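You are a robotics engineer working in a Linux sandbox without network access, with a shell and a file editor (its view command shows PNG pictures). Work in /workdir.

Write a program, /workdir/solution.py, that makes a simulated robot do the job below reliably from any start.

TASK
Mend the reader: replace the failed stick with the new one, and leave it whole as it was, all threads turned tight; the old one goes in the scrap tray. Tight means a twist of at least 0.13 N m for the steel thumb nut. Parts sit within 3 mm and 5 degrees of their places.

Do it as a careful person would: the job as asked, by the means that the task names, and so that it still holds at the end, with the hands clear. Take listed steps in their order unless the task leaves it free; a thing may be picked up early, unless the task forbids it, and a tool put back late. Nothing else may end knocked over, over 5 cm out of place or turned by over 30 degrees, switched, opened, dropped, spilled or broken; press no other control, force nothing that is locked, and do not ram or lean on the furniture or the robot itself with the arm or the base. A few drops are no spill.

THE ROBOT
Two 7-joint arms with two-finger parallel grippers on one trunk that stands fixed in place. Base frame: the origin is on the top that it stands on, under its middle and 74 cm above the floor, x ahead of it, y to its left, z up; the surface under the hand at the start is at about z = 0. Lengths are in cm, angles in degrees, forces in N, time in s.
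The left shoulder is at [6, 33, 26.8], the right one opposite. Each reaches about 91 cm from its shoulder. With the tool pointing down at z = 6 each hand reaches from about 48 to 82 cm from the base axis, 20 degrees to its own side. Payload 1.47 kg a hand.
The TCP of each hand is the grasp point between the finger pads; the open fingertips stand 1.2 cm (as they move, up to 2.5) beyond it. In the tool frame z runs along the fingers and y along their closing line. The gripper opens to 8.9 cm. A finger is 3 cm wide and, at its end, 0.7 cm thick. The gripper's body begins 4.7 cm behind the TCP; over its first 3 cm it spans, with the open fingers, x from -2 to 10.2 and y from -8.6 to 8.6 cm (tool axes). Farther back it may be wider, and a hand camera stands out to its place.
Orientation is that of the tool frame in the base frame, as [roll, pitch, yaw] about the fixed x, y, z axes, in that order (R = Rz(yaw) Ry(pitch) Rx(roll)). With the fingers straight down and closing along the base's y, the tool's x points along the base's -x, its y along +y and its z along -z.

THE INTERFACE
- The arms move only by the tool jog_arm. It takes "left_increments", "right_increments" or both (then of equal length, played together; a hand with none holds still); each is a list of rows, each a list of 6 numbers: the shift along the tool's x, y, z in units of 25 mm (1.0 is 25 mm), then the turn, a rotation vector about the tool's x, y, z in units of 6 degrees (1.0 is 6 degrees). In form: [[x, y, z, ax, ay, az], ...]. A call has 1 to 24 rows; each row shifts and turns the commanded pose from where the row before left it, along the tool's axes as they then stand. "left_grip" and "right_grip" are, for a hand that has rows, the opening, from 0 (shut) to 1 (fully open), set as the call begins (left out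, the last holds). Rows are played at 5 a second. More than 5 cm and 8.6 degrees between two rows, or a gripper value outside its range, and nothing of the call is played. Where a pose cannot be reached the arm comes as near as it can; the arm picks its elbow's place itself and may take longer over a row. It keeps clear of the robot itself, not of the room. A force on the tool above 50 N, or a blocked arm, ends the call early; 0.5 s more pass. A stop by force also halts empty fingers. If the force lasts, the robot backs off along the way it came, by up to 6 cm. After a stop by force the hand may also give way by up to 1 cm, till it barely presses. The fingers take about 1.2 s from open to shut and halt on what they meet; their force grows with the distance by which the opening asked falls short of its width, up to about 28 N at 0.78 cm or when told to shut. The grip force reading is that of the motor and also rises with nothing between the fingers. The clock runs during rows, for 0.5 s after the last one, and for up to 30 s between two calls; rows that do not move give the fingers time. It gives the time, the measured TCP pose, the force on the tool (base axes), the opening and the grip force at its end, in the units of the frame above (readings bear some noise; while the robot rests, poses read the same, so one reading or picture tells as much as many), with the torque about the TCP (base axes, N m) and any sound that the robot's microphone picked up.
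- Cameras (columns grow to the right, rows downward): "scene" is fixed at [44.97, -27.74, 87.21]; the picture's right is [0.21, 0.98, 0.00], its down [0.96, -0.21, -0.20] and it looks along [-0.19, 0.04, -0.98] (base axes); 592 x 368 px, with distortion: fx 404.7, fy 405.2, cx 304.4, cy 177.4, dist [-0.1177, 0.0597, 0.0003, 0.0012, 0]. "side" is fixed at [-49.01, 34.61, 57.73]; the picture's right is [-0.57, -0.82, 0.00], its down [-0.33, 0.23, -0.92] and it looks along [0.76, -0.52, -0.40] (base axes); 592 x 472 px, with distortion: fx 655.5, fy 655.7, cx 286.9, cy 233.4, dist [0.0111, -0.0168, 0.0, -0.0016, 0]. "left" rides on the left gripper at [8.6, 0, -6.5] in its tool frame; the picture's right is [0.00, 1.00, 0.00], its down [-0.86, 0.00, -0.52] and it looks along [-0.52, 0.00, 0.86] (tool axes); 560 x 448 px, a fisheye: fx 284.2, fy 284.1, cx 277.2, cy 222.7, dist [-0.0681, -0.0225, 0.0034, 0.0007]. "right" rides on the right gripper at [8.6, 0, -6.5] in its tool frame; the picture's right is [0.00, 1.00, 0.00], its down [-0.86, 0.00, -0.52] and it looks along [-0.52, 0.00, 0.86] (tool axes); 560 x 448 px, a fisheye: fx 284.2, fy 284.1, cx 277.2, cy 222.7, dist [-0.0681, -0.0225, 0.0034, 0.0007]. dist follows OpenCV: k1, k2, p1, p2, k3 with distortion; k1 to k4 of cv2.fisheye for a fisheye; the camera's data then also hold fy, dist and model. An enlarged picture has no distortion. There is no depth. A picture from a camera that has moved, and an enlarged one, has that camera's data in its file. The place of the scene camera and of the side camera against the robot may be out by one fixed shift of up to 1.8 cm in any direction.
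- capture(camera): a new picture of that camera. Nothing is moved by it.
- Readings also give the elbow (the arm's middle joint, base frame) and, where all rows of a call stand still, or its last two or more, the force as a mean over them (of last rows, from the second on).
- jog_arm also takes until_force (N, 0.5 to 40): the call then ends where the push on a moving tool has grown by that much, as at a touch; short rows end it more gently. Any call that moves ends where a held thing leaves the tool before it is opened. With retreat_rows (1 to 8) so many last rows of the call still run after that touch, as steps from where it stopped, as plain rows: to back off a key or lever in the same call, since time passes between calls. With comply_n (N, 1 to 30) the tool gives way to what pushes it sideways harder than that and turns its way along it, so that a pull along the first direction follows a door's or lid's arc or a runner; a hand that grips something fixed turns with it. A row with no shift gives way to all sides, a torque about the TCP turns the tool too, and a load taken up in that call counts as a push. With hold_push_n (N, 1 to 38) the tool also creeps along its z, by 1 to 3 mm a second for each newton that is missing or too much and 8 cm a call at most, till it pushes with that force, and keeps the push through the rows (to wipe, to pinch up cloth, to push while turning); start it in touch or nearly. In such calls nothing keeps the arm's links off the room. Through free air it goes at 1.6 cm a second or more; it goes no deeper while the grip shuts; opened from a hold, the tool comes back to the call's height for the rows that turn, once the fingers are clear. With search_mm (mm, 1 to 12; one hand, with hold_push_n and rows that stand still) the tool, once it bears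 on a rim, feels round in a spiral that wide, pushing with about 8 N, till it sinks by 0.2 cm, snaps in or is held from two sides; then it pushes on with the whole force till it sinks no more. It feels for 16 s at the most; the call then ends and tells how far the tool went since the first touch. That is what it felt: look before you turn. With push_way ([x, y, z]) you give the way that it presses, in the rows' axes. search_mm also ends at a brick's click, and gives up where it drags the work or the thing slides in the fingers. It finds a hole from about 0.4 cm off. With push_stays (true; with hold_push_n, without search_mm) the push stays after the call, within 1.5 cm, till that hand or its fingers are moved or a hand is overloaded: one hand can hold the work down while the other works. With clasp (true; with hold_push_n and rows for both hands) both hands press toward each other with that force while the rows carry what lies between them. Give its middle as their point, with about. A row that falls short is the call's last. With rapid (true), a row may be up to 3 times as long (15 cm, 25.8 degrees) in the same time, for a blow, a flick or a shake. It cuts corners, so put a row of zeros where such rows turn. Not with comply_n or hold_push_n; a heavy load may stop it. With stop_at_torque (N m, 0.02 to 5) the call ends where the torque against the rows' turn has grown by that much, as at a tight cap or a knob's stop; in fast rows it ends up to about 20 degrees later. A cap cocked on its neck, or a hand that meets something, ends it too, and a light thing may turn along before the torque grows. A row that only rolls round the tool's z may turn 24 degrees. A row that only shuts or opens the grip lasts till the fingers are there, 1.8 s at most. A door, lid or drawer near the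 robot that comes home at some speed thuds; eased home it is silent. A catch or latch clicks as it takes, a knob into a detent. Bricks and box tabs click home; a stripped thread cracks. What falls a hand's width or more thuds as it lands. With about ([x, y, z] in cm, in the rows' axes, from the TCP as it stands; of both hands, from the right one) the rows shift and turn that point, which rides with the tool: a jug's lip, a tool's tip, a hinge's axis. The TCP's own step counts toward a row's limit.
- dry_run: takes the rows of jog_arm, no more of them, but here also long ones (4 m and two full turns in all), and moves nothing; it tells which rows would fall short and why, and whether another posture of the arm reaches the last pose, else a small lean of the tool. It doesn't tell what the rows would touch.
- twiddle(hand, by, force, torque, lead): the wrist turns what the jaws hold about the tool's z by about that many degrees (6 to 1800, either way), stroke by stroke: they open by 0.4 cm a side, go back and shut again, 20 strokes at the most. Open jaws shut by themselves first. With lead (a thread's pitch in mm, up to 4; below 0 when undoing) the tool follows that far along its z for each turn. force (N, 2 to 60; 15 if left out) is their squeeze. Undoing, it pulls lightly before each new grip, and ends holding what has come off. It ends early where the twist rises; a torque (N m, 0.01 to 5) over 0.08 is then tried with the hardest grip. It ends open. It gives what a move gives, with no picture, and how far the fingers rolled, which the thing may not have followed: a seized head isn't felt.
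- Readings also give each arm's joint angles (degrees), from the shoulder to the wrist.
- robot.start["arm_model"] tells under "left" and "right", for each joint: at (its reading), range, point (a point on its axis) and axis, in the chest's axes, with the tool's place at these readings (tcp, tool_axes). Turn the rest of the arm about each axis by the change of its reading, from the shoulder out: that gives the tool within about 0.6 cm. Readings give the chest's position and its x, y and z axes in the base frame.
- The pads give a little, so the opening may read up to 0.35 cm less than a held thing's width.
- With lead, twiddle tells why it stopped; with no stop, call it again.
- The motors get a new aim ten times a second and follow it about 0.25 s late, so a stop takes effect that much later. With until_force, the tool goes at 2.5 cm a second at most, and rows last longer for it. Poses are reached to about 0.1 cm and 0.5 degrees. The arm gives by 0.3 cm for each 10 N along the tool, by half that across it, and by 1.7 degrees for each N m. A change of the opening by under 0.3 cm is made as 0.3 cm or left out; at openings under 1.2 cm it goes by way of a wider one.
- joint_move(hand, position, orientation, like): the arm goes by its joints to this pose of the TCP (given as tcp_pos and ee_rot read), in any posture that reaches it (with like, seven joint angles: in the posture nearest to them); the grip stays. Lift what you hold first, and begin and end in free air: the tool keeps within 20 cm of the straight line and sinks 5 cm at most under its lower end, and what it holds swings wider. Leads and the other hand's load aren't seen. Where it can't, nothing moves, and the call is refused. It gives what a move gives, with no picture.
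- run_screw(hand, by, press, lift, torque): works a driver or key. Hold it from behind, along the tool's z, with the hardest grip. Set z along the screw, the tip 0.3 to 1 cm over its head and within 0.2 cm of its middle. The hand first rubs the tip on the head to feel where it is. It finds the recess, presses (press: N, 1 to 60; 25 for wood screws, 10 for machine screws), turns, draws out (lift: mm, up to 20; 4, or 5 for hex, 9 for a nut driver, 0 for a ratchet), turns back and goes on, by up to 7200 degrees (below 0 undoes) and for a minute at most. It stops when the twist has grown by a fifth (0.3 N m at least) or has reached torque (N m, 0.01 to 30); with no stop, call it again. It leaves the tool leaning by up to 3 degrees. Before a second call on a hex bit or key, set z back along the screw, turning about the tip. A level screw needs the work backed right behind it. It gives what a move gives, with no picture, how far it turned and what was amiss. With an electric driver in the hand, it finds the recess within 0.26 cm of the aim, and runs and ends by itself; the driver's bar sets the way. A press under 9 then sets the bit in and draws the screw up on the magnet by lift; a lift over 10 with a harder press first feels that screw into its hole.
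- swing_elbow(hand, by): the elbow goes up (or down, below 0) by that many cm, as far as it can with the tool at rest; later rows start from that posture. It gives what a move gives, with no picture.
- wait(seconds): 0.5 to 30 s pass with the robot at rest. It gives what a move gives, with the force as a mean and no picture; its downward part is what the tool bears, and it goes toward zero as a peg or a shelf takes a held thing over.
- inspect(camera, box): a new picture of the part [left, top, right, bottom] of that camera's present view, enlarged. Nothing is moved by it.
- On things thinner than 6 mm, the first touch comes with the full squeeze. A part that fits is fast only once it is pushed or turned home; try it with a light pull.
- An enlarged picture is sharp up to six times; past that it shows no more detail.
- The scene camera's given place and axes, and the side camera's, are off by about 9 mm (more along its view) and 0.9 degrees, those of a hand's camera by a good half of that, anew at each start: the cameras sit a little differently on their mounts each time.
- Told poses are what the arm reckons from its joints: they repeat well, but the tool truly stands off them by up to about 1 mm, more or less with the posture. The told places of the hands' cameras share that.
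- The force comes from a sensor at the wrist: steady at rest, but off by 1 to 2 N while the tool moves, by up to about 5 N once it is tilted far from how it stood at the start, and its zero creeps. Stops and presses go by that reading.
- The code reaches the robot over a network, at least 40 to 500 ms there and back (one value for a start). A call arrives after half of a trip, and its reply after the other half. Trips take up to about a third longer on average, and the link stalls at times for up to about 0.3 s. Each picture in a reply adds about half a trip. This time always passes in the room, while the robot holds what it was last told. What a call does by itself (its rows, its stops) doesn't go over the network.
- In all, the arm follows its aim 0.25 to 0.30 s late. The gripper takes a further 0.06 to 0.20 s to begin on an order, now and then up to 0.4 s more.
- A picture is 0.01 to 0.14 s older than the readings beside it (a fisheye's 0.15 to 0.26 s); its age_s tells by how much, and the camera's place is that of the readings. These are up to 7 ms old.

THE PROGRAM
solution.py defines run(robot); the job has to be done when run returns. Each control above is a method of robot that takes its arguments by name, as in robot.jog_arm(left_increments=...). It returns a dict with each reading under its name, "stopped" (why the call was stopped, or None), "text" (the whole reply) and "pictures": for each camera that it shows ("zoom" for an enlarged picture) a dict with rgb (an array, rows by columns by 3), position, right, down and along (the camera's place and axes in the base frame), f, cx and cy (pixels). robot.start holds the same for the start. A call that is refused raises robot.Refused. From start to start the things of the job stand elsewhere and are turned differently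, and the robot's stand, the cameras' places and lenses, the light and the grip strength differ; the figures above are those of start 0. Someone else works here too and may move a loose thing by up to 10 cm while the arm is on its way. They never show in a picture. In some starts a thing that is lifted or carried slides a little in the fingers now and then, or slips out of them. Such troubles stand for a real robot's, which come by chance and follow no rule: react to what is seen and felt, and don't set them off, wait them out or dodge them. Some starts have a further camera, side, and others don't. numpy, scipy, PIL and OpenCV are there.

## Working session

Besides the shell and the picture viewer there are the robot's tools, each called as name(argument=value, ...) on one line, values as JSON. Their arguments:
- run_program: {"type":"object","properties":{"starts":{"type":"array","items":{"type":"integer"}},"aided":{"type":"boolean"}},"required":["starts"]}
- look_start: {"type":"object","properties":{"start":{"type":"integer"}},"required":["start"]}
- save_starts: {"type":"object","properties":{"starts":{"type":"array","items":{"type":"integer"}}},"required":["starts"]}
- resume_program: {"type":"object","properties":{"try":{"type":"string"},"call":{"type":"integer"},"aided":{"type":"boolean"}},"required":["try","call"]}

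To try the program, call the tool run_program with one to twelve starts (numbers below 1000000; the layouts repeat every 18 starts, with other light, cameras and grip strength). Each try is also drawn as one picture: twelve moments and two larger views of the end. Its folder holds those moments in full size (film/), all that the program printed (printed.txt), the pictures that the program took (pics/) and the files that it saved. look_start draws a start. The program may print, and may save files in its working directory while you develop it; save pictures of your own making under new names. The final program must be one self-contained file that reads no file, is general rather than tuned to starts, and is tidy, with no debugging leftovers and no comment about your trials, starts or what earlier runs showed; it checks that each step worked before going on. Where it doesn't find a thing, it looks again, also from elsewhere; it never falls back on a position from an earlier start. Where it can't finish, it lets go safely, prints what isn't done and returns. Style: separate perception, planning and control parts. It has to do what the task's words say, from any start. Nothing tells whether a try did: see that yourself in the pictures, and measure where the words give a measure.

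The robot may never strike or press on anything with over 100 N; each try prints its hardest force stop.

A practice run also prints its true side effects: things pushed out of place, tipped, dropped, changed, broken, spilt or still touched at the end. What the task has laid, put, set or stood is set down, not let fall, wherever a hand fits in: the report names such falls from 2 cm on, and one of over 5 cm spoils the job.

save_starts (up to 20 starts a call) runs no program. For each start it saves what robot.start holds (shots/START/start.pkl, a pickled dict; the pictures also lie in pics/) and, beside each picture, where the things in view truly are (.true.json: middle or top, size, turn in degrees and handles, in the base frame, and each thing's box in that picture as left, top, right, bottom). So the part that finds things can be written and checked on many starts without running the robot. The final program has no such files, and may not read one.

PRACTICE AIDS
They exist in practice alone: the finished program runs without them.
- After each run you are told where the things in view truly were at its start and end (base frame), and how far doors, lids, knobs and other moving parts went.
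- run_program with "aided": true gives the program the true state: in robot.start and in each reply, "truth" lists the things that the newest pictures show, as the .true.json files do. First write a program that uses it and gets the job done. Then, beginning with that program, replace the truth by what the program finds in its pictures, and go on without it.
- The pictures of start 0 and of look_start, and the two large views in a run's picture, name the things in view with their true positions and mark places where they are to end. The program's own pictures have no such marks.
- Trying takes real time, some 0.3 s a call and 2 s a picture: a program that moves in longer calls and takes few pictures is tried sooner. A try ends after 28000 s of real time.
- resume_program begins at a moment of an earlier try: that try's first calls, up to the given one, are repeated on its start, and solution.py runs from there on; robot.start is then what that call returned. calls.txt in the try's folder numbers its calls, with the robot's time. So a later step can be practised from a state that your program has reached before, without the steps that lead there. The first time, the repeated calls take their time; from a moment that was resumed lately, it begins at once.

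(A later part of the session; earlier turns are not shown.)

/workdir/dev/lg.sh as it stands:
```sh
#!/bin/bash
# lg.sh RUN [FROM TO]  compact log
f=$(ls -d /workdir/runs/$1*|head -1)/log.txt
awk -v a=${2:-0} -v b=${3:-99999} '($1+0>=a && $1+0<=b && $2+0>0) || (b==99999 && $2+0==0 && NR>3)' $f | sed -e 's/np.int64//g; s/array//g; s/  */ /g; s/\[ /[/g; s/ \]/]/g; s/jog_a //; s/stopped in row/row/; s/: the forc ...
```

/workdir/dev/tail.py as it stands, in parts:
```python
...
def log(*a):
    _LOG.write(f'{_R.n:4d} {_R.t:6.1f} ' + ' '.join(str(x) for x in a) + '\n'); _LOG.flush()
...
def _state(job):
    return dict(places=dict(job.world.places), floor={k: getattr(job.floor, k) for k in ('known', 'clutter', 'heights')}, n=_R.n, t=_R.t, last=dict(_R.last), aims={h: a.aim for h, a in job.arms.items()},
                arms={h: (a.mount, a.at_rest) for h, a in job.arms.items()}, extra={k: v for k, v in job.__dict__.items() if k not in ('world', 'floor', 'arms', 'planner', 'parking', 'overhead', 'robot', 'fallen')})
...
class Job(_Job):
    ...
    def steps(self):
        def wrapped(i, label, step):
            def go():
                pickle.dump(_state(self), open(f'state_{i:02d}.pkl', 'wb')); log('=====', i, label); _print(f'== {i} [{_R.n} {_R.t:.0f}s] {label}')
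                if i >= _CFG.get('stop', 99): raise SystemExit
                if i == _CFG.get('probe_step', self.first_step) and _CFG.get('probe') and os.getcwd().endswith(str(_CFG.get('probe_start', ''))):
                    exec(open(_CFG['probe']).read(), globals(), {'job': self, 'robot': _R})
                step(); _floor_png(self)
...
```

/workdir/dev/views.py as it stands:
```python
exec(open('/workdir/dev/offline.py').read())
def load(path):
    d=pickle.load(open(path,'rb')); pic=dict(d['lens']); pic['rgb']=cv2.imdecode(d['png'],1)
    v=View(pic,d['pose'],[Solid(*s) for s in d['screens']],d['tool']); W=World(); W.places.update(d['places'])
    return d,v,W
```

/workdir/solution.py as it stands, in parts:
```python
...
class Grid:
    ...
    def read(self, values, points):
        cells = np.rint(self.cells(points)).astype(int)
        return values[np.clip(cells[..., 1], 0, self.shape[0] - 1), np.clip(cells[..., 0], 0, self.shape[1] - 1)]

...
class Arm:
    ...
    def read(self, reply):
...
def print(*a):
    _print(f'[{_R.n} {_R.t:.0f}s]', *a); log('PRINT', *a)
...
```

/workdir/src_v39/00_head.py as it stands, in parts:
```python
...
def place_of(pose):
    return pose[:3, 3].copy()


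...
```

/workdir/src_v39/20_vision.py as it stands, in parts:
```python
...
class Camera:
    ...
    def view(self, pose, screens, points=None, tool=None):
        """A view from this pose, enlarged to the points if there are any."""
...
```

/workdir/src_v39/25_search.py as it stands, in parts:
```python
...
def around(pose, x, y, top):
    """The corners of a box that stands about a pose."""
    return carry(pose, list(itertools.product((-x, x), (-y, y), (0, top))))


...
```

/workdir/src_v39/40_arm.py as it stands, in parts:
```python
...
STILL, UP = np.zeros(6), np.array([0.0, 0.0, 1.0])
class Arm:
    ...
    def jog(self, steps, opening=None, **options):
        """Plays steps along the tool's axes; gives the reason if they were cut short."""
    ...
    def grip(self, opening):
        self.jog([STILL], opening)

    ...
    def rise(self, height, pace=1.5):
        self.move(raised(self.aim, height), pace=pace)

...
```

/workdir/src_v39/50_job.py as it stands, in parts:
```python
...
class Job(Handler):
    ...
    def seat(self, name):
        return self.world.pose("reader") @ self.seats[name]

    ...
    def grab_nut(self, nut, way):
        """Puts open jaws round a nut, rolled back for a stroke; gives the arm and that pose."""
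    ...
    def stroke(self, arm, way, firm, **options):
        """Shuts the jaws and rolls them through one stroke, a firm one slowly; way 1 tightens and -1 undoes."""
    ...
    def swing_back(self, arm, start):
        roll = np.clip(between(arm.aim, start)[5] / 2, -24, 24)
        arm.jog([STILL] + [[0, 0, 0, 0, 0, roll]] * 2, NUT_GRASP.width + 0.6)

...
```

```bash
cd /workdir && python3 - <<'E'
import pickle,glob,sys
sys.argv=['x']
exec(open('dev/views.py').read().split('def load')[0]) if 0 else None
import importlib.util
spec=importlib.util.spec_from_file_location('solution','/workdir/solution.py'); m=importlib.util.module_from_spec(spec); sys.modules['solution']=m; spec.loader.exec_module(m)
class U(pickle.Unpickler):
    def find_class(s,mod,name):
        if hasattr(m,name) and not mod.startswith(('numpy','builtins','collections')): return getattr(m,name)
        return super().find_class(mod,name)
for f in sorted(glob.glob('runs/039_start110/v_0*.pkl')):
    n=int(f[-8:-4])
    if n>600: break
    d=U(open(f,'rb')).load()
    print(n,[(t['name'][:6],t['centre'],t['yaw'],t['tilt']) for t in d['truth'] if t['name'] in('steel thumb nut','reader base','fan hood') and 'centre' in t])
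E
grep -n "=====" runs/039_start110/log.txt | head; sed -n 175,200p runs/039_start110/calls.txt | cut -c1-200
```

```text
8 [('reader', [29.4, -1.4, 2.0], -131.0, 0), ('fan ho', [29.4, -1.4, 3.8], -131.0, 0), ('steel ', [34.6, 4.6, 3.5], -131.0, 0), ('steel ', [24.2, -7.5, 3.5], -131.0, 0)]
14 [('reader', [29.4, -1.4, 2.0], -131.0, 0), ('fan ho', [29.4, -1.4, 3.8], -131.0, 0), ('steel ', [34.6, 4.6, 3.5], -131.0, 0), ('steel ', [24.2, -7.5, 3.5], -131.0, 0)]
32 [('reader', [29.4, -1.4, 2.0], -131.0, 0), ('fan ho', [29.4, -1.4, 3.8], -131.0, 0), ('steel ', [34.6, 4.6, 3.5], -131.0, 0), ('steel ', [24.2, -7.5, 3.5], -131.0, 0)]
47 [('reader', [29.4, -1.4, 2.0], -131.0, 0), ('fan ho', [29.4, -1.4, 3.8], -131.0, 0), ('steel ', [34.6, 4.6, 3.5], -131.0, 0), ('steel ', [24.2, -7.5, 3.5], -131.0, 0)]
49 [('reader', [29.4, -1.4, 2.0], -131.0, 0), ('fan ho', [29.4, -1.4, 3.8], -131.0, 0), ('steel ', [34.6, 4.6, 3.5], -131.0, 0), ('steel ', [24.2, -7.5, 3.5], -131.0, 0)]
50 [('reader', [29.4, -1.4, 2.0], -131.0, 0), ('fan ho', [29.4, -1.4, 3.8], -131.0, 0), ('steel ', [34.6, 4.6, 3.5], -131.0, 0), ('steel ', [24.2, -7.5, 3.5], -131.0, 0)]
51 [('reader', [29.4, -1.4, 2.0], -131.0, 0), ('fan ho', [29.4, -1.4, 3.8], -131.0, 0), ('steel ', [34.6, 4.6, 3.5], -131.0, 0), ('steel ', [24.2, -7.5, 3.5], -131.0, 0)]
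56 [('reader', [29.4, -1.4, 2.0], -131.0, 0), ('fan ho', [29.4, -1.4, 3.8], -131.0, 0), ('steel ', [34.6, 4.6, 3.5], -131.0, 0), ('steel ', [24.2, -7.5, 3.5], -131.0, 0)]
61 [('reader', [29.4, -1.4, 2.0], -131.0, 0), ('fan ho', [29.4, -1.4, 3.8], -131.0, 0), ('steel ', [34.6, 4.6, 3.5], -131.0, 0), ('steel ', [24.2, -7.5, 3.5], -131.0, 0)]
67 [('reader', [29.4, -1.4, 2.0], -131.0, 0), ('fan ho', [29.4, -1.4, 3.8], -131.0, 0), ('steel ', [34.6, 4.6, 3.5], -131.0, 0), ('steel ', [24.2, -7.5, 3.5], -131.0, 0)]
175 [('reader', [29.4, -1.4, 2.0], -131.0, 0), ('fan ho', [29.4, -1.4, 3.8], -131.0, 0), ('steel ', [34.6, 4.6, 3.5], -131.0, 0), ('steel ', [24.1, -7.4, 3.9], -37.0, 0)]
181 [('reader', [29.4, -1.4, 2.0], -131.0, 0), ('fan ho', [29.4, -1.4, 3.8], -131.0, 0), ('steel ', [34.6, 4.6, 3.5], -131.0, 0), ('steel ', [34.8, -10.9, 3.5], -36.0, 0)]
188 [('reader', [29.4, -1.4, 2.0], -131.0, 0), ('fan ho', [29.4, -1.4, 3.8], -131.0, 0), ('steel ', [34.6, 4.6, 3.5], -131.0, 0), ('steel ', [34.8, -10.9, 0.6], -36.0, 0)]
191 [('reader', [29.4, -1.4, 2.0], -131.0, 0), ('fan ho', [29.4, -1.4, 3.8], -131.0, 0), ('steel ', [34.6, 4.6, 3.5], -131.0, 0), ('steel ', [34.8, -10.9, 0.6], -36.0, 0)]
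382 [('reader', [29.5, -1.5, 2.0], -130.0, 0), ('fan ho', [29.5, -1.4, 3.8], -130.0, 0), ('steel ', [34.6, 4.7, 3.5], 177.0, 0), ('steel ', [34.8, -10.9, 0.6], -36.0, 0)]
538 [('reader', [29.6, -1.4, 2.0], -129.0, 0), ('fan ho', [29.6, -1.4, 3.8], -129.0, 0), ('steel ', [34.6, 4.8, 3.5], -180.0, 0), ('steel ', [34.8, -10.9, 0.6], -36.0, 0)]
540 [('reader', [29.6, -1.4, 2.0], -129.0, 0), ('fan ho', [29.6, -1.4, 3.8], -129.0, 0), ('steel ', [34.6, 4.8, 3.5], -180.0, 0), ('steel ', [34.8, -10.9, 0.6], -36.0, 0)]
548 [('reader', [29.6, -1.4, 2.0], -129.0, 0), ('fan ho', [29.6, -1.4, 3.8], -129.0, 0), ('steel ', [34.6, 4.8, 3.5], -180.0, 0), ('steel ', [34.8, -10.9, 0.6], -36.0, 0)]
557 [('reader', [29.8, -1.4, 2.0], -128.0, 0), ('fan ho', [29.8, -1.3, 3.8], -128.0, 0), ('steel ', [34.7, 4.9, 3.5], -179.0, 0), ('steel ', [34.8, -10.9, 0.6], -36.0, 0)]
566 [('reader', [30.0, -1.3, 2.0], -127.0, 0), ('fan ho', [30.0, -1.2, 3.8], -128.0, 0), ('steel ', [34.8, 5.1, 3.5], -179.0, 0), ('steel ', [34.8, -10.9, 0.6], -36.0, 0)]
575 [('reader', [30.1, -1.2, 2.0], -127.0, 0), ('fan ho', [30.1, -1.2, 3.8], -127.0, 0), ('steel ', [34.9, 5.2, 3.5], -178.0, 0), ('steel ', [34.8, -10.9, 0.6], -36.0, 0)]
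585 [('reader', [30.5, -1.1, 2.0], -126.0, 0), ('fan ho', [30.5, -1.1, 3.8], -126.0, 0), ('steel ', [35.2, 5.4, 3.5], -177.0, 0), ('steel ', [34.8, -10.9, 0.6], -36.0, 0)]
586 [('reader', [30.5, -1.1, 2.0], -126.0, 0), ('fan ho', [30.5, -1.1, 3.8], -126.0, 0), ('steel ', [35.2, 5.4, 3.5], -177.0, 0), ('steel ', [34.8, -10.9, 0.6], -36.0, 0)]
587 [('reader', [30.5, -1.1, 2.0], -126.0, 0), ('fan ho', [30.5, -1.1, 3.8], -126.0, 0), ('steel ', [35.2, 5.4, 3.5], -177.0, 0), ('steel ', [34.8, -10.9, 0.6], -36.0, 0)]
588 [('reader', [30.5, -1.1, 2.0], -126.0, 0), ('fan ho', [30.5, -1.1, 3.8], -126.0, 0), ('steel ', [35.2, 5.4, 3.5], -177.0, 0), ('steel ', [34.8, -10.9, 0.6], -36.0, 0)]
589 [('reader', [30.5, -1.1, 2.0], -126.0, 0), ('fan ho', [30.5, -1.1, 3.8], -126.0, 0), ('steel ', [35.2, 5.4, 3.5], -177.0, 0), ('steel ', [34.8, -10.9, 0.6], -36.0, 0)]
590 [('reader', [30.5, -1.1, 2.0], -126.0, 0), ('fan ho', [30.5, -1.1, 3.8], -126.0, 0), ('steel ', [35.2, 5.4, 3.5], -177.0, 0), ('steel ', [34.8, -10.9, 0.6], -36.0, 0)]
592 [('reader', [30.5, -1.1, 2.0], -126.0, 0), ('fan ho', [30.5, -1.1, 3.8], -126.0, 0), ('steel ', [35.2, 5.4, 3.5], -177.0, 0), ('steel ', [34.8, -10.9, 0.6], -36.0, 0)]
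595 [('reader', [30.5, -1.1, 2.0], -126.0, 0), ('fan ho', [30.5, -1.1, 3.8], -126.0, 0), ('steel ', [35.2, 5.4, 3.5], -177.0, 0), ('steel ', [34.8, -10.9, 0.6], -36.0, 0)]
1:   0    0.0 ===== 0 find the reader, the new stick and the tray
121:  62  124.1 ===== 1 undo the first nut
240: 172  310.7 ===== 2 put the first nut aside
270: 188  336.2 ===== 3 undo the second nut
469: 379  656.0 ===== 3 undo the second nut
632: 535  905.5 ===== 4 put the second nut aside
1288: 859 1643.7 ===== 4 put the second nut aside
2047:1214 2589.2 ===== 4 put the second nut aside
175 314.9 s inspect
176 316.9 s jog_arm
177 318.9 s jog_arm
178 320.1 s jog_arm
179 322.7 s jog_arm
180 326.4 s jog_arm
181 326.5 s inspect
182 327.6 s jog_arm
183 329.8 s jog_arm
184 332.2 s jog_arm
185 333.4 s wait
186 334.6 s jog_arm
187 336.2 s jog_arm
188 336.3 s inspect
189 337.2 s jog_arm
190 340.2 s jog_arm
191 340.3 s inspect
192 342.2 s jog_arm
193 344.2 s jog_arm
194 347.8 s jog_arm
195 349.2 s jog_arm
196 352.8 s jog_arm
197 354.2 s jog_arm
198 355.8 s jog_arm
199 357.2 s jog_arm
200 359.1 s jog_arm
```

```bash
cd /workdir && cat dev/build.py; mkdir -p probes; cat > probes/p110.py <<'E'
def nutyaw(arm):
    robot.capture(camera=arm.name)
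    return [(t['name'][:6], t['centre'], t['yaw']) for t in robot.truth if t['name'] in ('steel thumb nut', 'reader base') and 'centre' in t]
arm, start = job.grab_nut("second nut", -1)
print(nutyaw(arm))
for k in range(3):
    arm.jog([STILL], 1.1); print('finger force', robot.last[arm.name + '_finger_force'], arm.opening)
    out = []
    for j in range(12):
        arm.jog([[0, 0, 0, 0, 0, -47 / 12]]); out.append((round(float(arm.torque[2]), 2), arm.opening))
    print(k, out, nutyaw(arm))
    job.swing_back(arm, start)
    print(nutyaw(arm))
for k in range(3):
    arm.jog([STILL], 0.0); print('finger force', robot.last[arm.name + '_finger_force'], arm.opening)
    arm.jog([[0, 0, 0, 0, 0, -47 / 12]] * 12); print(arm.torque, nutyaw(arm))
    job.swing_back(arm, start)
for k in range(4):
    job.stroke(arm, -1, False); print('light', robot.last[arm.name + '_finger_force'], arm.torque, nutyaw(arm))
    job.swing_back(arm, start)
    print(nutyaw(arm))
r = robot.twiddle(hand=arm.name, by=-40, force=60, torque=0.6, lead=-0.8); print(r['text'][:900]); arm.read(r); print(nutyaw(arm))
raise SystemExit
E
python3 dev/build.py run=039_start110 step=3 stop=4 no_let_go=1 probe=/workdir/probes/p110.py
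```

```text
"""python3 dev/build.py final | [run=025_start1 step=5 stop=9 probe=/path no_let_go=1]"""
import sys,glob,pickle
parts=[open(f).read().strip('\n') for f in sorted(glob.glob('/workdir/src/*.py'))]
text='\n\n\n'.join(parts)+'\n'
if sys.argv[1:]!=['final']:
    cfg={k:(int(v) if v.isdigit() else v) for k,v in (a.split('=') for a in sys.argv[1:])}
    if 'run' in cfg:
        cfg['run']=glob.glob('/workdir/runs/%03d*'%cfg['run'] if isinstance(cfg['run'],int) else '/workdir/runs/'+cfg['run'])[0].split('/')[-1]
        st=pickle.load(open(f"/workdir/runs/{cfg['run']}/state_{cfg['step']:02d}.pkl",'rb'))
        print('resume',cfg['run'],'call',st['n'],'t',st['t'],[l.strip() for l in open(f"/workdir/runs/{cfg['run']}/calls.txt") if l.split()[0]==str(st['n'])])
    text+=f'\nCONFIG = {cfg!r}\n'+open('/workdir/dev/tail.py').read()
compile(text,'solution.py','exec'); open('/workdir/solution.py','w').write(text)
resume 039_start110 call 379 t 656.0 ['379 656.0 s jog_arm']
```

resume_program(try="039_start110", call=188, aided=true)

```text
start 110: the program crashed; ended at 334 s after 0 calls; force stops 0; side effects: none; picture: runs/040_start110/film.png
truly, at the start (base frame, cm): reader base middle [29.4, -1.4, 2.0], turned -131.0 degrees; heat sink middle [29.4, -1.4, 3.1], turned -131.0 degrees; fan hood middle [29.4, -1.4, 3.8], turned -131.0 degrees; new stick middle [13.7, -14.3, 0.4], turned 26.0 degrees; steel thumb nut middle [34.6, 4.6, 3.5], turned -131.0 degrees; steel thumb nut middle [24.2, -7.5, 3.5], turned -131.0 degrees; scrap tray top [30.0, -23.3, 0.4], turned -90.0 degrees; reader leaflet middle [59.4, -4.2, 13.3], turned -83.0 degrees; side panel middle [38.5, 26.7, 5.8], turned -90.0 degrees; side panel middle [42.1, 26.7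, 5.8], turned -90.0 degrees; scrap tray middle [30.0, -23.3, 1.1], turned -90.0 degrees; red thumb nut middle [28.5, 18.2, 0.6], turned -90.0 degrees; side panel holder middle [40.0, 26.7, 0.8], turned -90.0 degrees; red thumb nut middle [28.5, 23.7, 0.6], turned -90.0 degrees; backup cell middle [19.5, 19.2, 2.5], turned -90.0 degrees; case fan middle [20.5, 25.7, 2.9], turned -90.0 degrees
truly, at the end (base frame, cm): reader base middle [29.4, -1.4, 2.0], turned -131.0 degrees; heat sink middle [29.4, -1.4, 3.1], turned -131.0 degrees; fan hood middle [29.4, -1.4, 3.8], turned -131.0 degrees; new stick middle [13.7, -14.3, 0.4], turned 26.0 degrees; steel thumb nut middle [34.6, 4.6, 3.5], turned -131.0 degrees; steel thumb nut middle [34.9, -10.9, 0.6], turned -40.0 degrees; scrap tray top [30.0, -23.3, 0.4], turned -90.0 degrees; scrap tray middle [30.0, -23.3, 1.1], turned -90.0 degrees; reader leaflet middle [59.4, -4.2, 13.3], turned -83.0 degrees; red thumb nut middle [28.5, 18.2, 0.6], turned -90.0 degrees; backup cell middle [19.5, 19.2, 2.5], turned -90.0 degrees; red thumb nut middle [28.5, 23.7, 0.6], turned -90.0 degrees; side panel middle [38.5, 26.7, 5.8], turned -90.0 degrees; side panel middle [42.1, 26.7, 5.8], turned -90.0 degrees; side panel holder middle [40.0, 26.7, 0.8], turned -90.0 degrees; case fan middle [20.5, 25.7, 2.9], turned -90.0 degrees
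Traceback (most recent call last):
  File "solution.py", line 2930, in run
    assert abs(_STATE['t'] - robot.start['time_s']) < 1, (_STATE['t'], robot.start['time_s'])
           ^^^^^^^^^^^^^^^^^^^^^^^^^^^^^^^^^^^^^^^^^^^^
AssertionError: (656.0, 333.6)
```

```bash
cd /workdir && sed -i "s/assert abs(_STATE\['t'\] - robot.start\['time_s'\]) < 1,/assert abs(_STATE['t'] - robot.start['time_s']) < 12,/" dev/tail.py && python3 - <<'E'
s=open('/workdir/dev/tail.py').read()
s=s.replace("pickle.dump(_state(self), open(f'state_{i:02d}.pkl', 'wb')); log(","os.path.exists(f'state_{i:02d}.pkl') or pickle.dump(_state(self), open(f'state_{i:02d}.pkl', 'wb')); log(")
open('/workdir/dev/tail.py','w').write(s)
E
python3 dev/build.py run=039_start110 step=2 stop=4 no_let_go=1 probe=/workdir/probes/p110.py probe_step=3
```

```text
resume 039_start110 call 172 t 310.7 ['172 310.7 s jog_arm']
```

resume_program(try="039_start110", call=172, aided=true)

```text
start 110: the program ran to its end; ended at 341 s after 21 calls; force stops 0; side effects: none; picture: runs/041_start110/film.png
truly, at the start (base frame, cm): reader base middle [29.4, -1.4, 2.0], turned -131.0 degrees; heat sink middle [29.4, -1.4, 3.1], turned -131.0 degrees; fan hood middle [29.4, -1.4, 3.8], turned -131.0 degrees; new stick middle [13.7, -14.3, 0.4], turned 26.0 degrees; steel thumb nut middle [34.6, 4.6, 3.5], turned -131.0 degrees; steel thumb nut middle [24.2, -7.5, 3.5], turned -131.0 degrees; scrap tray top [30.0, -23.3, 0.4], turned -90.0 degrees; reader leaflet middle [59.4, -4.2, 13.3], turned -83.0 degrees; side panel middle [38.5, 26.7, 5.8], turned -90.0 degrees; side panel middle [42.1, 26.7, 5.8], turned -90.0 degrees; scrap tray middle [30.0, -23.3, 1.1], turned -90.0 degrees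; red thumb nut middle [28.5, 18.2, 0.6], turned -90.0 degrees; side panel holder middle [40.0, 26.7, 0.8], turned -90.0 degrees; red thumb nut middle [28.5, 23.7, 0.6], turned -90.0 degrees; backup cell middle [19.5, 19.2, 2.5], turned -90.0 degrees; case fan middle [20.5, 25.7, 2.9], turned -90.0 degrees
truly, at the end (base frame, cm): reader base middle [29.4, -1.4, 2.0], turned -131.0 degrees; heat sink middle [29.4, -1.4, 3.1], turned -131.0 degrees; fan hood middle [29.4, -1.4, 3.8], turned -131.0 degrees; new stick middle [13.7, -14.3, 0.4], turned 26.0 degrees; steel thumb nut middle [34.6, 4.6, 3.5], turned -131.0 degrees; steel thumb nut middle [34.8, -11.0, 0.6], turned -40.0 degrees; scrap tray top [30.0, -23.3, 0.4], turned -90.0 degrees; red thumb nut middle [28.5, 18.2, 0.6], turned -90.0 degrees; red thumb nut middle [28.5, 23.7, 0.6], turned -90.0 degrees; backup cell middle [19.5, 19.2, 2.5], turned -90.0 degrees; side panel middle [38.5, 26.7, 5.8], turned -90.0 degrees; side panel holder middle [40.0, 26.7, 0.8], turned -90.0 degrees; side panel middle [42.1, 26.7, 5.8], turned -90.0 degrees; case fan middle [20.5, 25.7, 2.9], turned -90.0 degrees; reader leaflet middle [59.4, -4.2, 13.3], turned -83.0 degrees; red thumb nut middle [28.5, 29.2, 0.6], turned -90.0 degrees
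== 2 [172 308s] put the first nut aside
== 3 [188 333s] undo the second nut
[193 341s] Could not undo the second nut: name 'robot' is not defined.
[193 341s] Not done: undo the second nut; put the second nut aside; take the hood off; take the heat sink off; look into the reader; pull the plug; put the plug aside; draw the old stick from its socket; put the old stick in the tray; lay the new stick in; push the new stick home; push the plug in; put the heat sink on; put the hood on; put the first nut on; tighten the first nut; put the second nut on; tighten the second nut; check the work.
END calls 193 sim 341 real 26 cpu 3
```

```bash
cd /workdir && sed -i 's/robot\./_R./g' probes/p110.py && python3 - <<'E'
s=open('/workdir/dev/tail.py').read()
s=s.replace("exec(open(_CFG['probe']).read(), globals(), {'job': self, 'robot': _R})","exec(open(_CFG['probe']).read(), dict(globals(), job=self, robot=_R))")
open('/workdir/dev/tail.py','w').write(s)
E
python3 dev/build.py run=039_start110 step=2 stop=4 no_let_go=1 probe=/workdir/probes/p110.py probe_step=3
```

```text
resume 039_start110 call 172 t 310.7 ['172 310.7 s jog_arm']
```

resume_program(try="039_start110", call=172, aided=true)

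```text
start 110: the program ran to its end; ended at 419 s after 100 calls; force stops 0; side effects: none; picture: runs/042_start110/film.png
truly, at the start (base frame, cm): reader base middle [29.4, -1.4, 2.0], turned -131.0 degrees; heat sink middle [29.4, -1.4, 3.1], turned -131.0 degrees; fan hood middle [29.4, -1.4, 3.8], turned -131.0 degrees; new stick middle [13.7, -14.3, 0.4], turned 26.0 degrees; steel thumb nut middle [34.6, 4.6, 3.5], turned -131.0 degrees; steel thumb nut middle [24.2, -7.5, 3.5], turned -131.0 degrees; scrap tray top [30.0, -23.3, 0.4], turned -90.0 degrees; reader leaflet middle [59.4, -4.2, 13.3], turned -83.0 degrees; side panel middle [38.5, 26.7, 5.8], turned -90.0 degrees; side panel middle [42.1, 26.7, 5.8], turned -90.0 degrees; scrap tray middle [30.0, -23.3, 1.1], turned -90.0 degrees; red thumb nut middle [28.5, 18.2, 0.6], turned -90.0 degrees; side panel holder middle [40.0, 26.7, 0.8], turned -90.0 degrees; red thumb nut middle [28.5, 23.7, 0.6], turned -90.0 degrees; backup cell middle [19.5, 19.2, 2.5], turned -90.0 degrees; case fan middle [20.5, 25.7, 2.9], turned -90.0 degrees
truly, at the end (base frame, cm): reader base middle [29.4, -1.5, 2.0], turned -131.0 degrees; heat sink middle [29.4, -1.6, 3.1], turned -131.0 degrees; fan hood middle [29.4, -1.6, 3.8], turned -131.0 degrees; new stick middle [13.7, -14.3, 0.4], turned 26.0 degrees; steel thumb nut middle [34.6, 4.6, 3.5], turned -173.0 degrees; steel thumb nut middle [34.9, -10.9, 0.6], turned -32.0 degrees; scrap tray top [30.0, -23.3, 0.4], turned -90.0 degrees; red thumb nut middle [28.5, 18.2, 0.6], turned -90.0 degrees; red thumb nut middle [28.5, 23.7, 0.6], turned -90.0 degrees; backup cell middle [19.5, 19.2, 2.5], turned -90.0 degrees; side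 panel middle [38.5, 26.7, 5.8], turned -90.0 degrees; side panel holder middle [40.0, 26.7, 0.8], turned -90.0 degrees; side panel middle [42.1, 26.7, 5.8], turned -90.0 degrees; case fan middle [20.5, 25.7, 2.9], turned -90.0 degrees; reader leaflet middle [59.4, -4.2, 13.3], turned -83.0 degrees; red thumb nut middle [28.5, 29.2, 0.6], turned -90.0 degrees
), ('steel ', [34.9, -10.9, 0.6], -32.0)]
[247 387s] finger force 28.0 2.16
[249 390s] [ 0.05  0.05 -0.12] [('reader', [29.4, -1.5, 2.0], -130.0), ('steel ', [34.6, 4.6, 3.5], -174.0), ('steel ', [34.9, -10.9, 0.6], -32.0)]
[251 393s] finger force 28.2 2.16
[253 396s] [ 0.13  0.01 -0.05] [('reader', [29.4, -1.5, 2.0], -130.0), ('steel ', [34.6, 4.6, 3.5], -173.0), ('steel ', [34.9, -10.9, 0.6], -32.0)]
[256 400s] light 15.1 [0.03 0.01 0.03] [('reader', [29.4, -1.5, 2.0], -130.0), ('steel ', [34.6, 4.6, 3.5], -173.0), ('steel ', [34.9, -10.9, 0.6], -32.0)]
[258 401s] [('reader', [29.4, -1.5, 2.0], -130.0), ('steel ', [34.6, 4.6, 3.5], -173.0), ('steel ', [34.9, -10.9, 0.6], -32.0)]
[260 403s] light 14.4 [0.   0.   0.08] [('reader', [29.4, -1.5, 2.0], -130.0), ('steel ', [34.6, 4.6, 3.5], -173.0), ('steel ', [34.9, -10.9, 0.6], -32.0)]
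[262 405s] [('reader', [29.4, -1.5, 2.0], -130.0), ('steel ', [34.6, 4.6, 3.5], -173.0), ('steel ', [34.9, -10.9, 0.6], -32.0)]
[264 407s] light 16.1 [0.13 0.07 0.04] [('reader', [29.4, -1.5, 2.0], -131.0), ('steel ', [34.6, 4.6, 3.5], -173.0), ('steel ', [34.9, -10.9, 0.6], -32.0)]
[266 408s] [('reader', [29.4, -1.5, 2.0], -131.0), ('steel ', [34.6, 4.6, 3.5], -173.0), ('steel ', [34.9, -10.9, 0.6], -32.0)]
[268 411s] light 15.3 [0.04 0.04 0.05] [('reader', [29.4, -1.5, 2.0], -131.0), ('steel ', [34.6, 4.6, 3.5], -173.0), ('steel ', [34.9, -10.9, 0.6], -32.0)]
[270 412s] [('reader', [29.4, -1.5, 2.0], -131.0), ('steel ', [34.6, 4.6, 3.5], -173.0), ('steel ', [34.9, -10.9, 0.6], -32.0)]
[271 419s] time_s: 419.1
left_tcp_pos: [34.68, 4.63, 5.68]
left_ee_rot: [180.0, -0.2, -114.3]
left_force: [0.1, -0.4, 0.1]
left_mean force: [0.0, -0.3, 0.04]
left_wrist_torque: [0.06, 0.03, 0.01]
left_grip_width: 3.27
left_finger_force: 0.1
left_joint angles: [30.9, 5.9, 13.5, 142.6, -2.3, 31.6, -67.9]
left_elbow: [12.3, 27.8, 55.42]
right_tcp_pos: [-39.02, -58.98, 33.96]
right_ee_rot: [180.0, 0.0, -150.0]
right_force: [0.0, 0.1, 0.0]
right_mean force: [0.01, 0.05, -0.19]
right_wrist_torque: [-0.01, 0.0, 0.0]
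right_grip_width: 8.88
right_finger_force: 0.1
right_joint angles: [-135.3, 8.6, -16.3, 88.5, 2.4, 83.2, -1.7]
right_elbow: [-1.71, -38.6, 55.0]
chest position: [-0.0, -0.0, 26.79]
chest axes: [[1.0, 0.0, 0.0], [0.0, 1.0, 0.0], [0.0, 0.0, 1.0]]
fingers rolled: -40.0
strokes: 1
[272 419s] [('reader', [29.4, -1.5, 2.0], -131.0), ('steel ', [34.6, 4.6, 3.5], -173.0), ('steel ', [34.9, -10.9, 0.6], -32.0)]
END calls 272 sim 419 real 148 cpu 3
```

```bash
cd /workdir && head -16 runs/042_start110/printed.txt | sed -e "s/, ('steel ', \[34.9, -10.9, 0.6\], -32.0)//" | cut -c1-330; dev/lg.sh 042_start110 189 215 | cut -c1-170
```

```text
== 2 [172 308s] put the first nut aside
== 3 [188 334s] undo the second nut
[194 342s] [('reader', [29.4, -1.4, 2.0], -131.0), ('steel ', [34.6, 4.6, 3.5], -131.0)]
[195 343s] finger force 28.1 2.19
[208 353s] 0 [(-0.05, 2.16), (-0.1, 2.13), (-0.02, 2.19), (-0.11, 2.19), (-0.04, 2.16), (-0.16, 2.13), (-0.24, 2.16), (-0.23, 2.16), (-0.23, 2.19), (-0.18, 2.19), (-0.12, 2.19), (-0.11, 2.16)] [('reader', [29.4, -1.5, 2.0], -131.0), ('steel ', [34.6, 4.6, 3.5], -175.0)]
[210 355s] [('reader', [29.4, -1.5, 2.0], -131.0), ('steel ', [34.6, 4.6, 3.5], -175.0)]
[211 356s] finger force 27.9 2.16
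[224 366s] 1 [(-0.23, 2.19), (-0.18, 2.19), (-0.13, 2.19), (-0.1, 2.19), (-0.04, 2.16), (-0.12, 2.13), (-0.26, 2.16), (-0.24, 2.16), (-0.19, 2.19), (-0.2, 2.19), (-0.09, 2.19), (-0.09, 2.16)] [('reader', [29.4, -1.5, 2.0], -131.0), ('steel ', [34.6, 4.6, 3.5], -175.0)]
[226 367s] [('reader', [29.4, -1.5, 2.0], -131.0), ('steel ', [34.6, 4.6, 3.5], -175.0)]
[227 368s] finger force 27.6 2.16
[240 378s] 2 [(-0.22, 2.19), (-0.19, 2.19), (-0.17, 2.19), (-0.1, 2.19), (-0.05, 2.16), (-0.09, 2.13), (-0.21, 2.13), (-0.24, 2.16), (-0.16, 2.19), (-0.2, 2.19), (-0.16, 2.19), (-0.09, 2.19)] [('reader', [29.4, -1.5, 2.0], -130.0), ('steel ', [34.6, 4.6, 3.5], -174.0)]
[242 380s] [('reader', [29.4, -1.5, 2.0], -130.0), ('steel ', [34.6, 4.6, 3.5], -174.0)]
[243 381s] finger force 27.8 2.16
[245 384s] [ 0.1   0.02 -0.04] [('reader', [29.4, -1.5, 2.0], -130.0), ('steel ', [34.6, 4.6, 3.5], -174.0)]
[247 387s] finger force 28.0 2.16
[249 390s] [ 0.05  0.05 -0.12] [('reader', [29.4, -1.5, 2.0], -130.0), ('steel ', [34.6, 4.6, 3.5], -174.0)]
 189 334.9 l 1 [0 0 0 0 0 0] grip=3.2 -> [34.91, -10.89, 7.34] [179.8, 0.4, -130.7] F [0.0, -0.4, 0.0] T [0.06, 0.01, 0.01] w 3.15 
 189 334.9 ROUTE ('left', ([34.68, 4.64, 10.21]), 'top 10.2 cost 0.0')
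 189 334.9 APPROACH (([45., -15., -0., 114., -0., 81., -86.]), '0.0')
 190 337.8 l 11 [-11.61 10.36 -2.76 0.16 0.4 0.37] -> [34.64, 4.6, 10.22] [-180.0, 0.4, -130.8] F [0.0, -0.4, 0.0] T [0.06, 0.0, 0.01] w 3.15 q [44 -1 1 141 -1 40 -86] 
 190 337.8 TRAVEL True
 191 337.8 RATE reader left 0.96 [29.43 -1.39 -0.01] yaw 49.0 moved [0.01 -0.01 -0.01 -0.01 0 0.1] ERR [0.03 0.01 -0.06] yaw 0.0 tilt 0
 191 337.8 LOCATE True
 192 339.9 l 6 [-0.02 0.02 2.1 0.06 0.1 23.48] force=6 -> [34.66, 4.63, 8.09] [179.9, 0.0, -154.7] F [0.3, -0.5, -0.1] T [0.07, 0.06, 0.01] w 3.15 
 193 342.0 l 7 [-0.01 0 2.39 0.03 0 -0.07] force=5 -> [34.68, 4.6, 5.67] [179.9, 0.0, -154.6] F [0.0, -0.3, 0.1] T [0.05, 0.0, 0.01] w 3.15 
 193 342.0 COME_DOWN True
 194 342.0 PRINT [('reader', [29.4, -1.4, 2.0], -131.0), ('steel ', [34.6, 4.6, 3.5], -131.0), ('steel ', [34.9, -10.9, 0.6], -32.0)]
 195 343.3 l 1 [0 0 0 0 0 0] grip=1.1 -> [34.66, 4.64, 5.68] [179.9, 0.0, -154.6] F [-0.6, 1.1, 0.8] T [0.09, 0.06, -0.03] w 2.19 
 195 343.3 PRINT finger force 28.1 2.19
 196 344.1 l 1 [0 0 0 0 0 -3.92] -> [34.66, 4.64, 5.68] [-179.9, 0.1, -150.5] F [-0.3, 0.0, 0.1] T [0.07, 0.0, -0.05] w 2.16 
 197 344.9 l 1 [0 0 0 0 0 -3.92] -> [34.66, 4.64, 5.68] [180.0, 0.2, -146.8] F [0.0, -0.3, 0.2] T [0.1, 0.01, -0.1] w 2.13 
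 198 345.7 l 1 [0 0 0 0 0 -3.92] -> [34.67, 4.65, 5.77] [-180.0, 0.2, -143.0] F [-1.0, 0.5, 2.9] T [0.13, 0.0, -0.02] w 2.19 
 199 346.5 l 1 [0 0 0 0 0 -3.92] -> [34.68, 4.66, 5.76] [180.0, 0.2, -139.1] F [-0.9, 0.8, 3.2] T [0.07, -0.01, -0.11] w 2.19 
 200 347.3 l 1 [0 0 0 0 0 -3.92] -> [34.67, 4.66, 5.75] [180.0, -0.1, -135.2] F [0.2, -0.7, 0.2] T [0.06, 0.03, -0.04] w 2.16 
 201 348.2 l 1 [0 0 0 0 0 -3.92] -> [34.67, 4.65, 5.75] [180.0, -0.1, -131.4] F [0.0, -0.4, 0.5] T [0.06, 0.0, -0.16] w 2.13 
 202 349.0 l 1 [0 0 0 0 0 -3.92] -> [34.65, 4.64, 5.75] [180.0, -0.1, -127.6] F [0.2, -0.7, 0.1] T [0.08, 0.05, -0.24] w 2.16 
 203 349.8 l 1 [0 0 0 0 0 -3.92] -> [34.64, 4.62, 5.75] [-180.0, -0.1, -123.8] F [0.4, -0.9, 0.0] T [0.12, 0.09, -0.23] w 2.16 
 204 350.6 l 1 [0 0 0 0 0 -3.92] -> [34.64, 4.61, 5.75] [180.0, -0.1, -119.9] F [0.0, -0.6, 0.4] T [0.08, 0.0, -0.23] w 2.19 
 205 351.4 l 1 [0 0 0 0 0 -3.92] -> [34.64, 4.61, 5.75] [180.0, -0.1, -115.8] F [-0.2, -0.5, 0.3] T [0.06, 0.0, -0.18] w 2.19 
 206 352.2 l 1 [0 0 0 0 0 -3.92] -> [34.64, 4.6, 5.75] [180.0, -0.1, -111.6] F [0.1, -0.7, 0.3] T [0.05, -0.01, -0.12] w 2.19 
 207 353.0 l 1 [0 0 0 0 0 -3.92] -> [34.65, 4.6, 5.74] [180.0, -0.1, -107.7] F [0.2, -0.6, 0.2] T [0.1, 0.03, -0.11] w 2.16 
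 208 353.0 PRINT 0 [(-0.05, 2.16), (-0.1, 2.13), (-0.02, 2.19), (-0.11, 2.19), (-0.04, 2.16), (-0.16, 2.13), (-0.24, 2.16), (-0.23, 2.16), (-0.23, 2.19), (-0.18, 2.19), (
 209 354.6 l 3 [0 0 0 0 0 46.63] grip=2.7 -> [34.64, 4.6, 5.73] [180.0, -0.1, -154.2] F [0.2, -0.4, -0.2] T [0.05, 0.04, 0.02] w 2.67 
 210 354.6 PRINT [('reader', [29.4, -1.5, 2.0], -131.0), ('steel ', [34.6, 4.6, 3.5], -175.0), ('steel ', [34.9, -10.9, 0.6], -32.0)]
 211 355.9 l 1 [0 0 0 0 0 0] grip=1.1 -> [34.65, 4.64, 5.73] [180.0, -0.1, -154.0] F [0.6, -0.6, 0.3] T [-0.01, -0.02, 0.03] w 2.16 
 211 355.9 PRINT finger force 27.9 2.16
 212 356.7 l 1 [0 0 0 0 0 -3.92] -> [34.63, 4.63, 5.72] [-180.0, -0.1, -150.6] F [0.0, -0.3, 0.0] T [0.07, 0.04, -0.23] w 2.19 
 213 357.5 l 1 [0 0 0 0 0 -3.92] -> [34.64, 4.63, 5.72] [-180.0, -0.1, -146.7] F [0.0, -0.2, 0.0] T [0.0, 0.0, -0.18] w 2.19 
 214 358.3 l 1 [0 0 0 0 0 -3.92] -> [34.64, 4.63, 5.72] [-180.0, -0.1, -142.6] F [0.1, -0.2, 0.2] T [0.07, 0.01, -0.13] w 2.19 
 215 359.1 l 1 [0 0 0 0 0 -3.92] -> [34.64, 4.63, 5.72] [180.0, -0.1, -138.5] F [0.1, -0.6, 0.3] T [0.08, 0.01, -0.1] w 2.19 
```

```bash
cd /workdir && cat > probes/p110.py <<'E'
def nutyaw(arm):
    _R.capture(camera=arm.name)
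    return [(t['centre'], t['yaw'], t['tilt']) for t in _R.truth if t['name'] in ('steel thumb nut',) and 'centre' in t and t['centre'][2] > 2][0]
arm, start = job.grab_nut("second nut", -1)
print(nutyaw(arm))
arm.jog([STILL], 1.1)
print('shut', nutyaw(arm))
for j in range(12):
    arm.jog([[0, 0, 0, 0, 0, -2]]); print(j, arm.torque[2], arm.force[2], place_of(arm.pose)[2], arm.opening, nutyaw(arm))
for j in range(6):
    arm.jog([[0, 0, 0, 0, 0, 4]]); print('back', j, arm.torque[2], arm.force[2], place_of(arm.pose)[2], arm.opening, nutyaw(arm))
arm.jog([[0, 0, -0.12, 0, 0, 0]])
for j in range(6):
    arm.jog([[0, 0, 0, 0, 0, -7]]); print('pull', j, arm.torque[2], arm.force[2], place_of(arm.pose)[2], arm.opening, nutyaw(arm))
job.swing_back(arm, start)
arm.jog([STILL], 1.1)
arm.jog([[0, 0, 0.3, 0, 0, 0]])
for j in range(6):
    arm.jog([[0, 0, 0, 0, 0, -7]]); print('push', j, arm.torque[2], arm.force[2], place_of(arm.pose)[2], arm.opening, nutyaw(arm))
arm.grip(3.2); arm.rise(5)
arm.camera.view(arm.pose @ arm.mount, [], around(job.seat("second nut"), 3, 3, 1), arm.pose)
raise SystemExit
E
python3 dev/build.py run=039_start110 step=2 stop=4 no_let_go=1 probe=/workdir/probes/p110.py probe_step=3
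```

```text
resume 039_start110 call 172 t 310.7 ['172 310.7 s jog_arm']
```

resume_program(try="039_start110", call=172, aided=true)

```text
start 110: the program ran to its end; ended at 380 s after 91 calls; force stops 0; side effects: none; picture: runs/043_start110/film.png
truly, at the start (base frame, cm): reader base middle [29.4, -1.4, 2.0], turned -131.0 degrees; heat sink middle [29.4, -1.4, 3.1], turned -131.0 degrees; fan hood middle [29.4, -1.4, 3.8], turned -131.0 degrees; new stick middle [13.7, -14.3, 0.4], turned 26.0 degrees; steel thumb nut middle [34.6, 4.6, 3.5], turned -131.0 degrees; steel thumb nut middle [24.2, -7.5, 3.5], turned -131.0 degrees; scrap tray top [30.0, -23.3, 0.4], turned -90.0 degrees; reader leaflet middle [59.4, -4.2, 13.3], turned -83.0 degrees; side panel middle [38.5, 26.7, 5.8], turned -90.0 degrees; side panel middle [42.1, 26.7, 5.8], turned -90.0 degrees; scrap tray middle [30.0, -23.3, 1.1], turned -90.0 degrees; red thumb nut middle [28.5, 18.2, 0.6], turned -90.0 degrees; side panel holder middle [40.0, 26.7, 0.8], turned -90.0 degrees; red thumb nut middle [28.5, 23.7, 0.6], turned -90.0 degrees; backup cell middle [19.5, 19.2, 2.5], turned -90.0 degrees; case fan middle [20.5, 25.7, 2.9], turned -90.0 degrees
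truly, at the end (base frame, cm): reader base middle [29.4, -1.4, 2.0], turned -131.0 degrees; heat sink middle [29.4, -1.4, 3.1], turned -131.0 degrees; fan hood middle [29.4, -1.4, 3.8], turned -131.0 degrees; new stick middle [13.7, -14.3, 0.4], turned 26.0 degrees; steel thumb nut middle [34.6, 4.7, 3.5], turned -57.0 degrees; steel thumb nut middle [34.8, -11.0, 0.6], turned -38.0 degrees; scrap tray top [30.0, -23.3, 0.4], turned -90.0 degrees; red thumb nut middle [28.5, 18.2, 0.6], turned -90.0 degrees; red thumb nut middle [28.5, 23.7, 0.6], turned -90.0 degrees; backup cell middle [19.5, 19.2, 2.5], turned -90.0 degrees; side panel middle [38.5, 26.7, 5.8], turned -90.0 degrees; side panel middle [42.1, 26.7, 5.8], turned -90.0 degrees; side panel holder middle [40.0, 26.7, 0.8], turned -90.0 degrees; reader leaflet middle [59.4, -4.2, 13.3], turned -83.0 degrees; case fan middle [20.5, 25.7, 2.9], turned -90.0 degrees; red thumb nut middle [28.5, 29.2, 0.6], turned -90.0 degrees
== 2 [172 308s] put the first nut aside
== 3 [188 334s] undo the second nut
[194 343s] ([34.6, 4.6, 3.5], -131.0, 0)
[196 344s] shut ([34.6, 4.6, 3.5], -131.0, 0)
[198 345s] 0 -0.1 0.4 5.63 2.16 ([34.6, 4.6, 3.5], -131.0, 0)
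[200 346s] 1 -0.05 0.3 5.63 2.16 ([34.6, 4.6, 3.5], -131.0, 0)
[202 347s] 2 -0.08 0.6 5.63 2.16 ([34.6, 4.6, 3.5], -131.0, 0)
[204 348s] 3 -0.14 0.3 5.63 2.13 ([34.6, 4.6, 3.5], -131.0, 0)
[206 349s] 4 -0.11 0.3 5.63 2.13 ([34.6, 4.6, 3.5], -129.0, 0)
[208 350s] 5 -0.1 0.2 5.63 2.13 ([34.6, 4.6, 3.5], -127.0, 0)
[210 351s] 6 -0.09 0.7 5.63 2.13 ([34.6, 4.6, 3.5], -125.0, 0)
[212 352s] 7 -0.06 0.3 5.64 2.13 ([34.6, 4.6, 3.5], -123.0, 0)
[214 353s] 8 -0.02 0.0 5.64 2.13 ([34.6, 4.6, 3.5], -121.0, 0)
[216 354s] 9 -0.06 0.1 5.64 2.13 ([34.6, 4.6, 3.5], -119.0, 0)
[218 355s] 10 -0.04 0.2 5.64 2.13 ([34.6, 4.6, 3.5], -117.0, 0)
[220 356s] 11 -0.01 0.0 5.64 2.13 ([34.6, 4.6, 3.5], -115.0, 0)
[222 356s] back 0 0.06 0.4 5.64 2.13 ([34.6, 4.6, 3.5], -119.0, 0)
[224 358s] back 1 0.09 0.0 5.64 2.13 ([34.6, 4.6, 3.5], -123.0, 0)
[226 358s] back 2 0.06 0.3 5.63 2.13 ([34.6, 4.6, 3.5], -127.0, 0)
[228 359s] back 3 0.19 0.4 5.63 2.13 ([34.6, 4.6, 3.5], -131.0, 0)
[230 360s] back 4 0.21 0.1 5.63 2.13 ([34.6, 4.6, 3.5], -135.0, 0)
[232 361s] back 5 0.21 0.1 5.63 2.16 ([34.6, 4.6, 3.5], -137.0, 0)
[235 363s] pull 0 -0.15 -1.8 5.65 2.13 ([34.5, 4.7, 3.5], -134.0, 0)
[237 364s] pull 1 -0.11 -1.0 5.65 2.13 ([34.6, 4.7, 3.5], -127.0, 0)
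[239 365s] pull 2 0.0 -3.1 5.66 2.13 ([34.6, 4.7, 3.5], -120.0, 0)
[241 366s] pull 3 -0.03 -3.2 5.66 2.13 ([34.6, 4.7, 3.5], -113.0, 0)
[243 367s] pull 4 0.0 -3.3 5.66 2.13 ([34.6, 4.7, 3.5], -106.0, 0)
[245 368s] pull 5 0.03 -3.1 5.67 2.13 ([34.6, 4.7, 3.5], -99.0, 0)
[250 372s] push 0 -0.01 7.6 5.83 2.19 ([34.6, 4.7, 3.5], -92.0, 0)
[252 373s] push 1 0.0 7.5 5.83 2.19 ([34.6, 4.7, 3.5], -85.0, 0)
[254 374s] push 2 -0.01 7.3 5.83 2.19 ([34.6, 4.7, 3.5], -78.0, 0)
[256 375s] push 3 -0.01 7.3 5.83 2.19 ([34.6, 4.7, 3.5], -71.0, 0)
[258 376s] push 4 -0.01 7.4 5.83 2.19 ([34.6, 4.7, 3.5], -64.0, 0)
[260 377s] push 5 -0.02 7.5 5.83 2.19 ([34.6, 4.7, 3.5], -57.0, 0)
END calls 263 sim 380 real 116 cpu 3
```

```bash
cd /workdir && sed -n '1,3p;186,215p' runs/042_start110/calls.txt | tr '\n' ';'; cat > solution.py <<'E'
import numpy as np
def run(robot):
    def yaw():
        r = robot.capture(camera='left')
        return [(t['centre'], t['yaw'], t['tilt']) for t in r['truth'] if t['name'] == 'steel thumb nut' and 'centre' in t and t['centre'][2] > 2][0]
    def jog(rows, tag, **k):
        r = robot.jog_arm(left_increments=(np.array(rows, float) / [2.5, 2.5, 2.5, 6, 6, 6]).tolist(), **k)
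        print(tag, r['left_tcp_pos'][2], r['left_ee_rot'][2], r['left_force'], r['left_wrist_torque'][2], r['left_grip_width'], r.get('heard'), r['stopped'], yaw())
    print(robot.start['time_s'], robot.start['left_ee_rot'], robot.start['left_grip_width'], yaw())
    for j in range(8): jog([[0, 0, 0, 0, 0, 5.8]], 'tighten')
    for j in range(4): jog([[0, 0, 0, 0, 0, -11.6]], 'undo')
    jog([[0, 0, -0.2, 0, 0, 0]], 'pull')
    for j in range(2): jog([[0, 0, 0, 0, 0, 23]], 'pull tighten')
    for j in range(2): jog([[0, 0, 0, 0, 0, -23]], 'pull undo')
    jog([[0, 0, 0.6, 0, 0, 0]], 'push')
    for j in range(2): jog([[0, 0, 0, 0, 0, 23]], 'push tighten')
    for j in range(2): jog([[0, 0, 0, 0, 0, -23]], 'push undo')
    jog([[0, 0, 0, 0, 0, 0]], 'open', left_grip=0.4)
    jog([[0, 0, -2, 0, 0, 0]] * 2, 'up')
    r = robot.inspect(camera='left', box=[200, 150, 360, 300])
E
```

```text
1 2.1 s jog_arm;2 7.4 s joint_move;3 9.5 s jog_arm;186 332.2 s jog_arm;187 333.8 s jog_arm;188 333.9 s inspect;189 334.9 s jog_arm;190 337.8 s jog_arm;191 337.9 s inspect;192 339.9 s jog_arm;193 342.0 s jog_arm;194 342.1 s capture;195 343.3 s jog_arm;196 344.1 s jog_arm;197 344.9 s jog_arm;198 345.7 s jog_arm;199 346.5 s jog_arm;200 347.3 s jog_arm;201 348.2 s jog_arm;202 349.0 s jog_arm;203 349.8 s jog_arm;204 350.6 s jog_arm;205 351.4 s jog_arm;206 352.2 s jog_arm;207 353.0 s jog_arm;208 353.1 s capture;209 354.6 s jog_arm;210 354.7 s capture;211 355.9 s jog_arm;212 356.7 s jog_arm;213 357.5 s jog_arm;214 358.3 s jog_arm;215 359.1 s jog_arm;
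```

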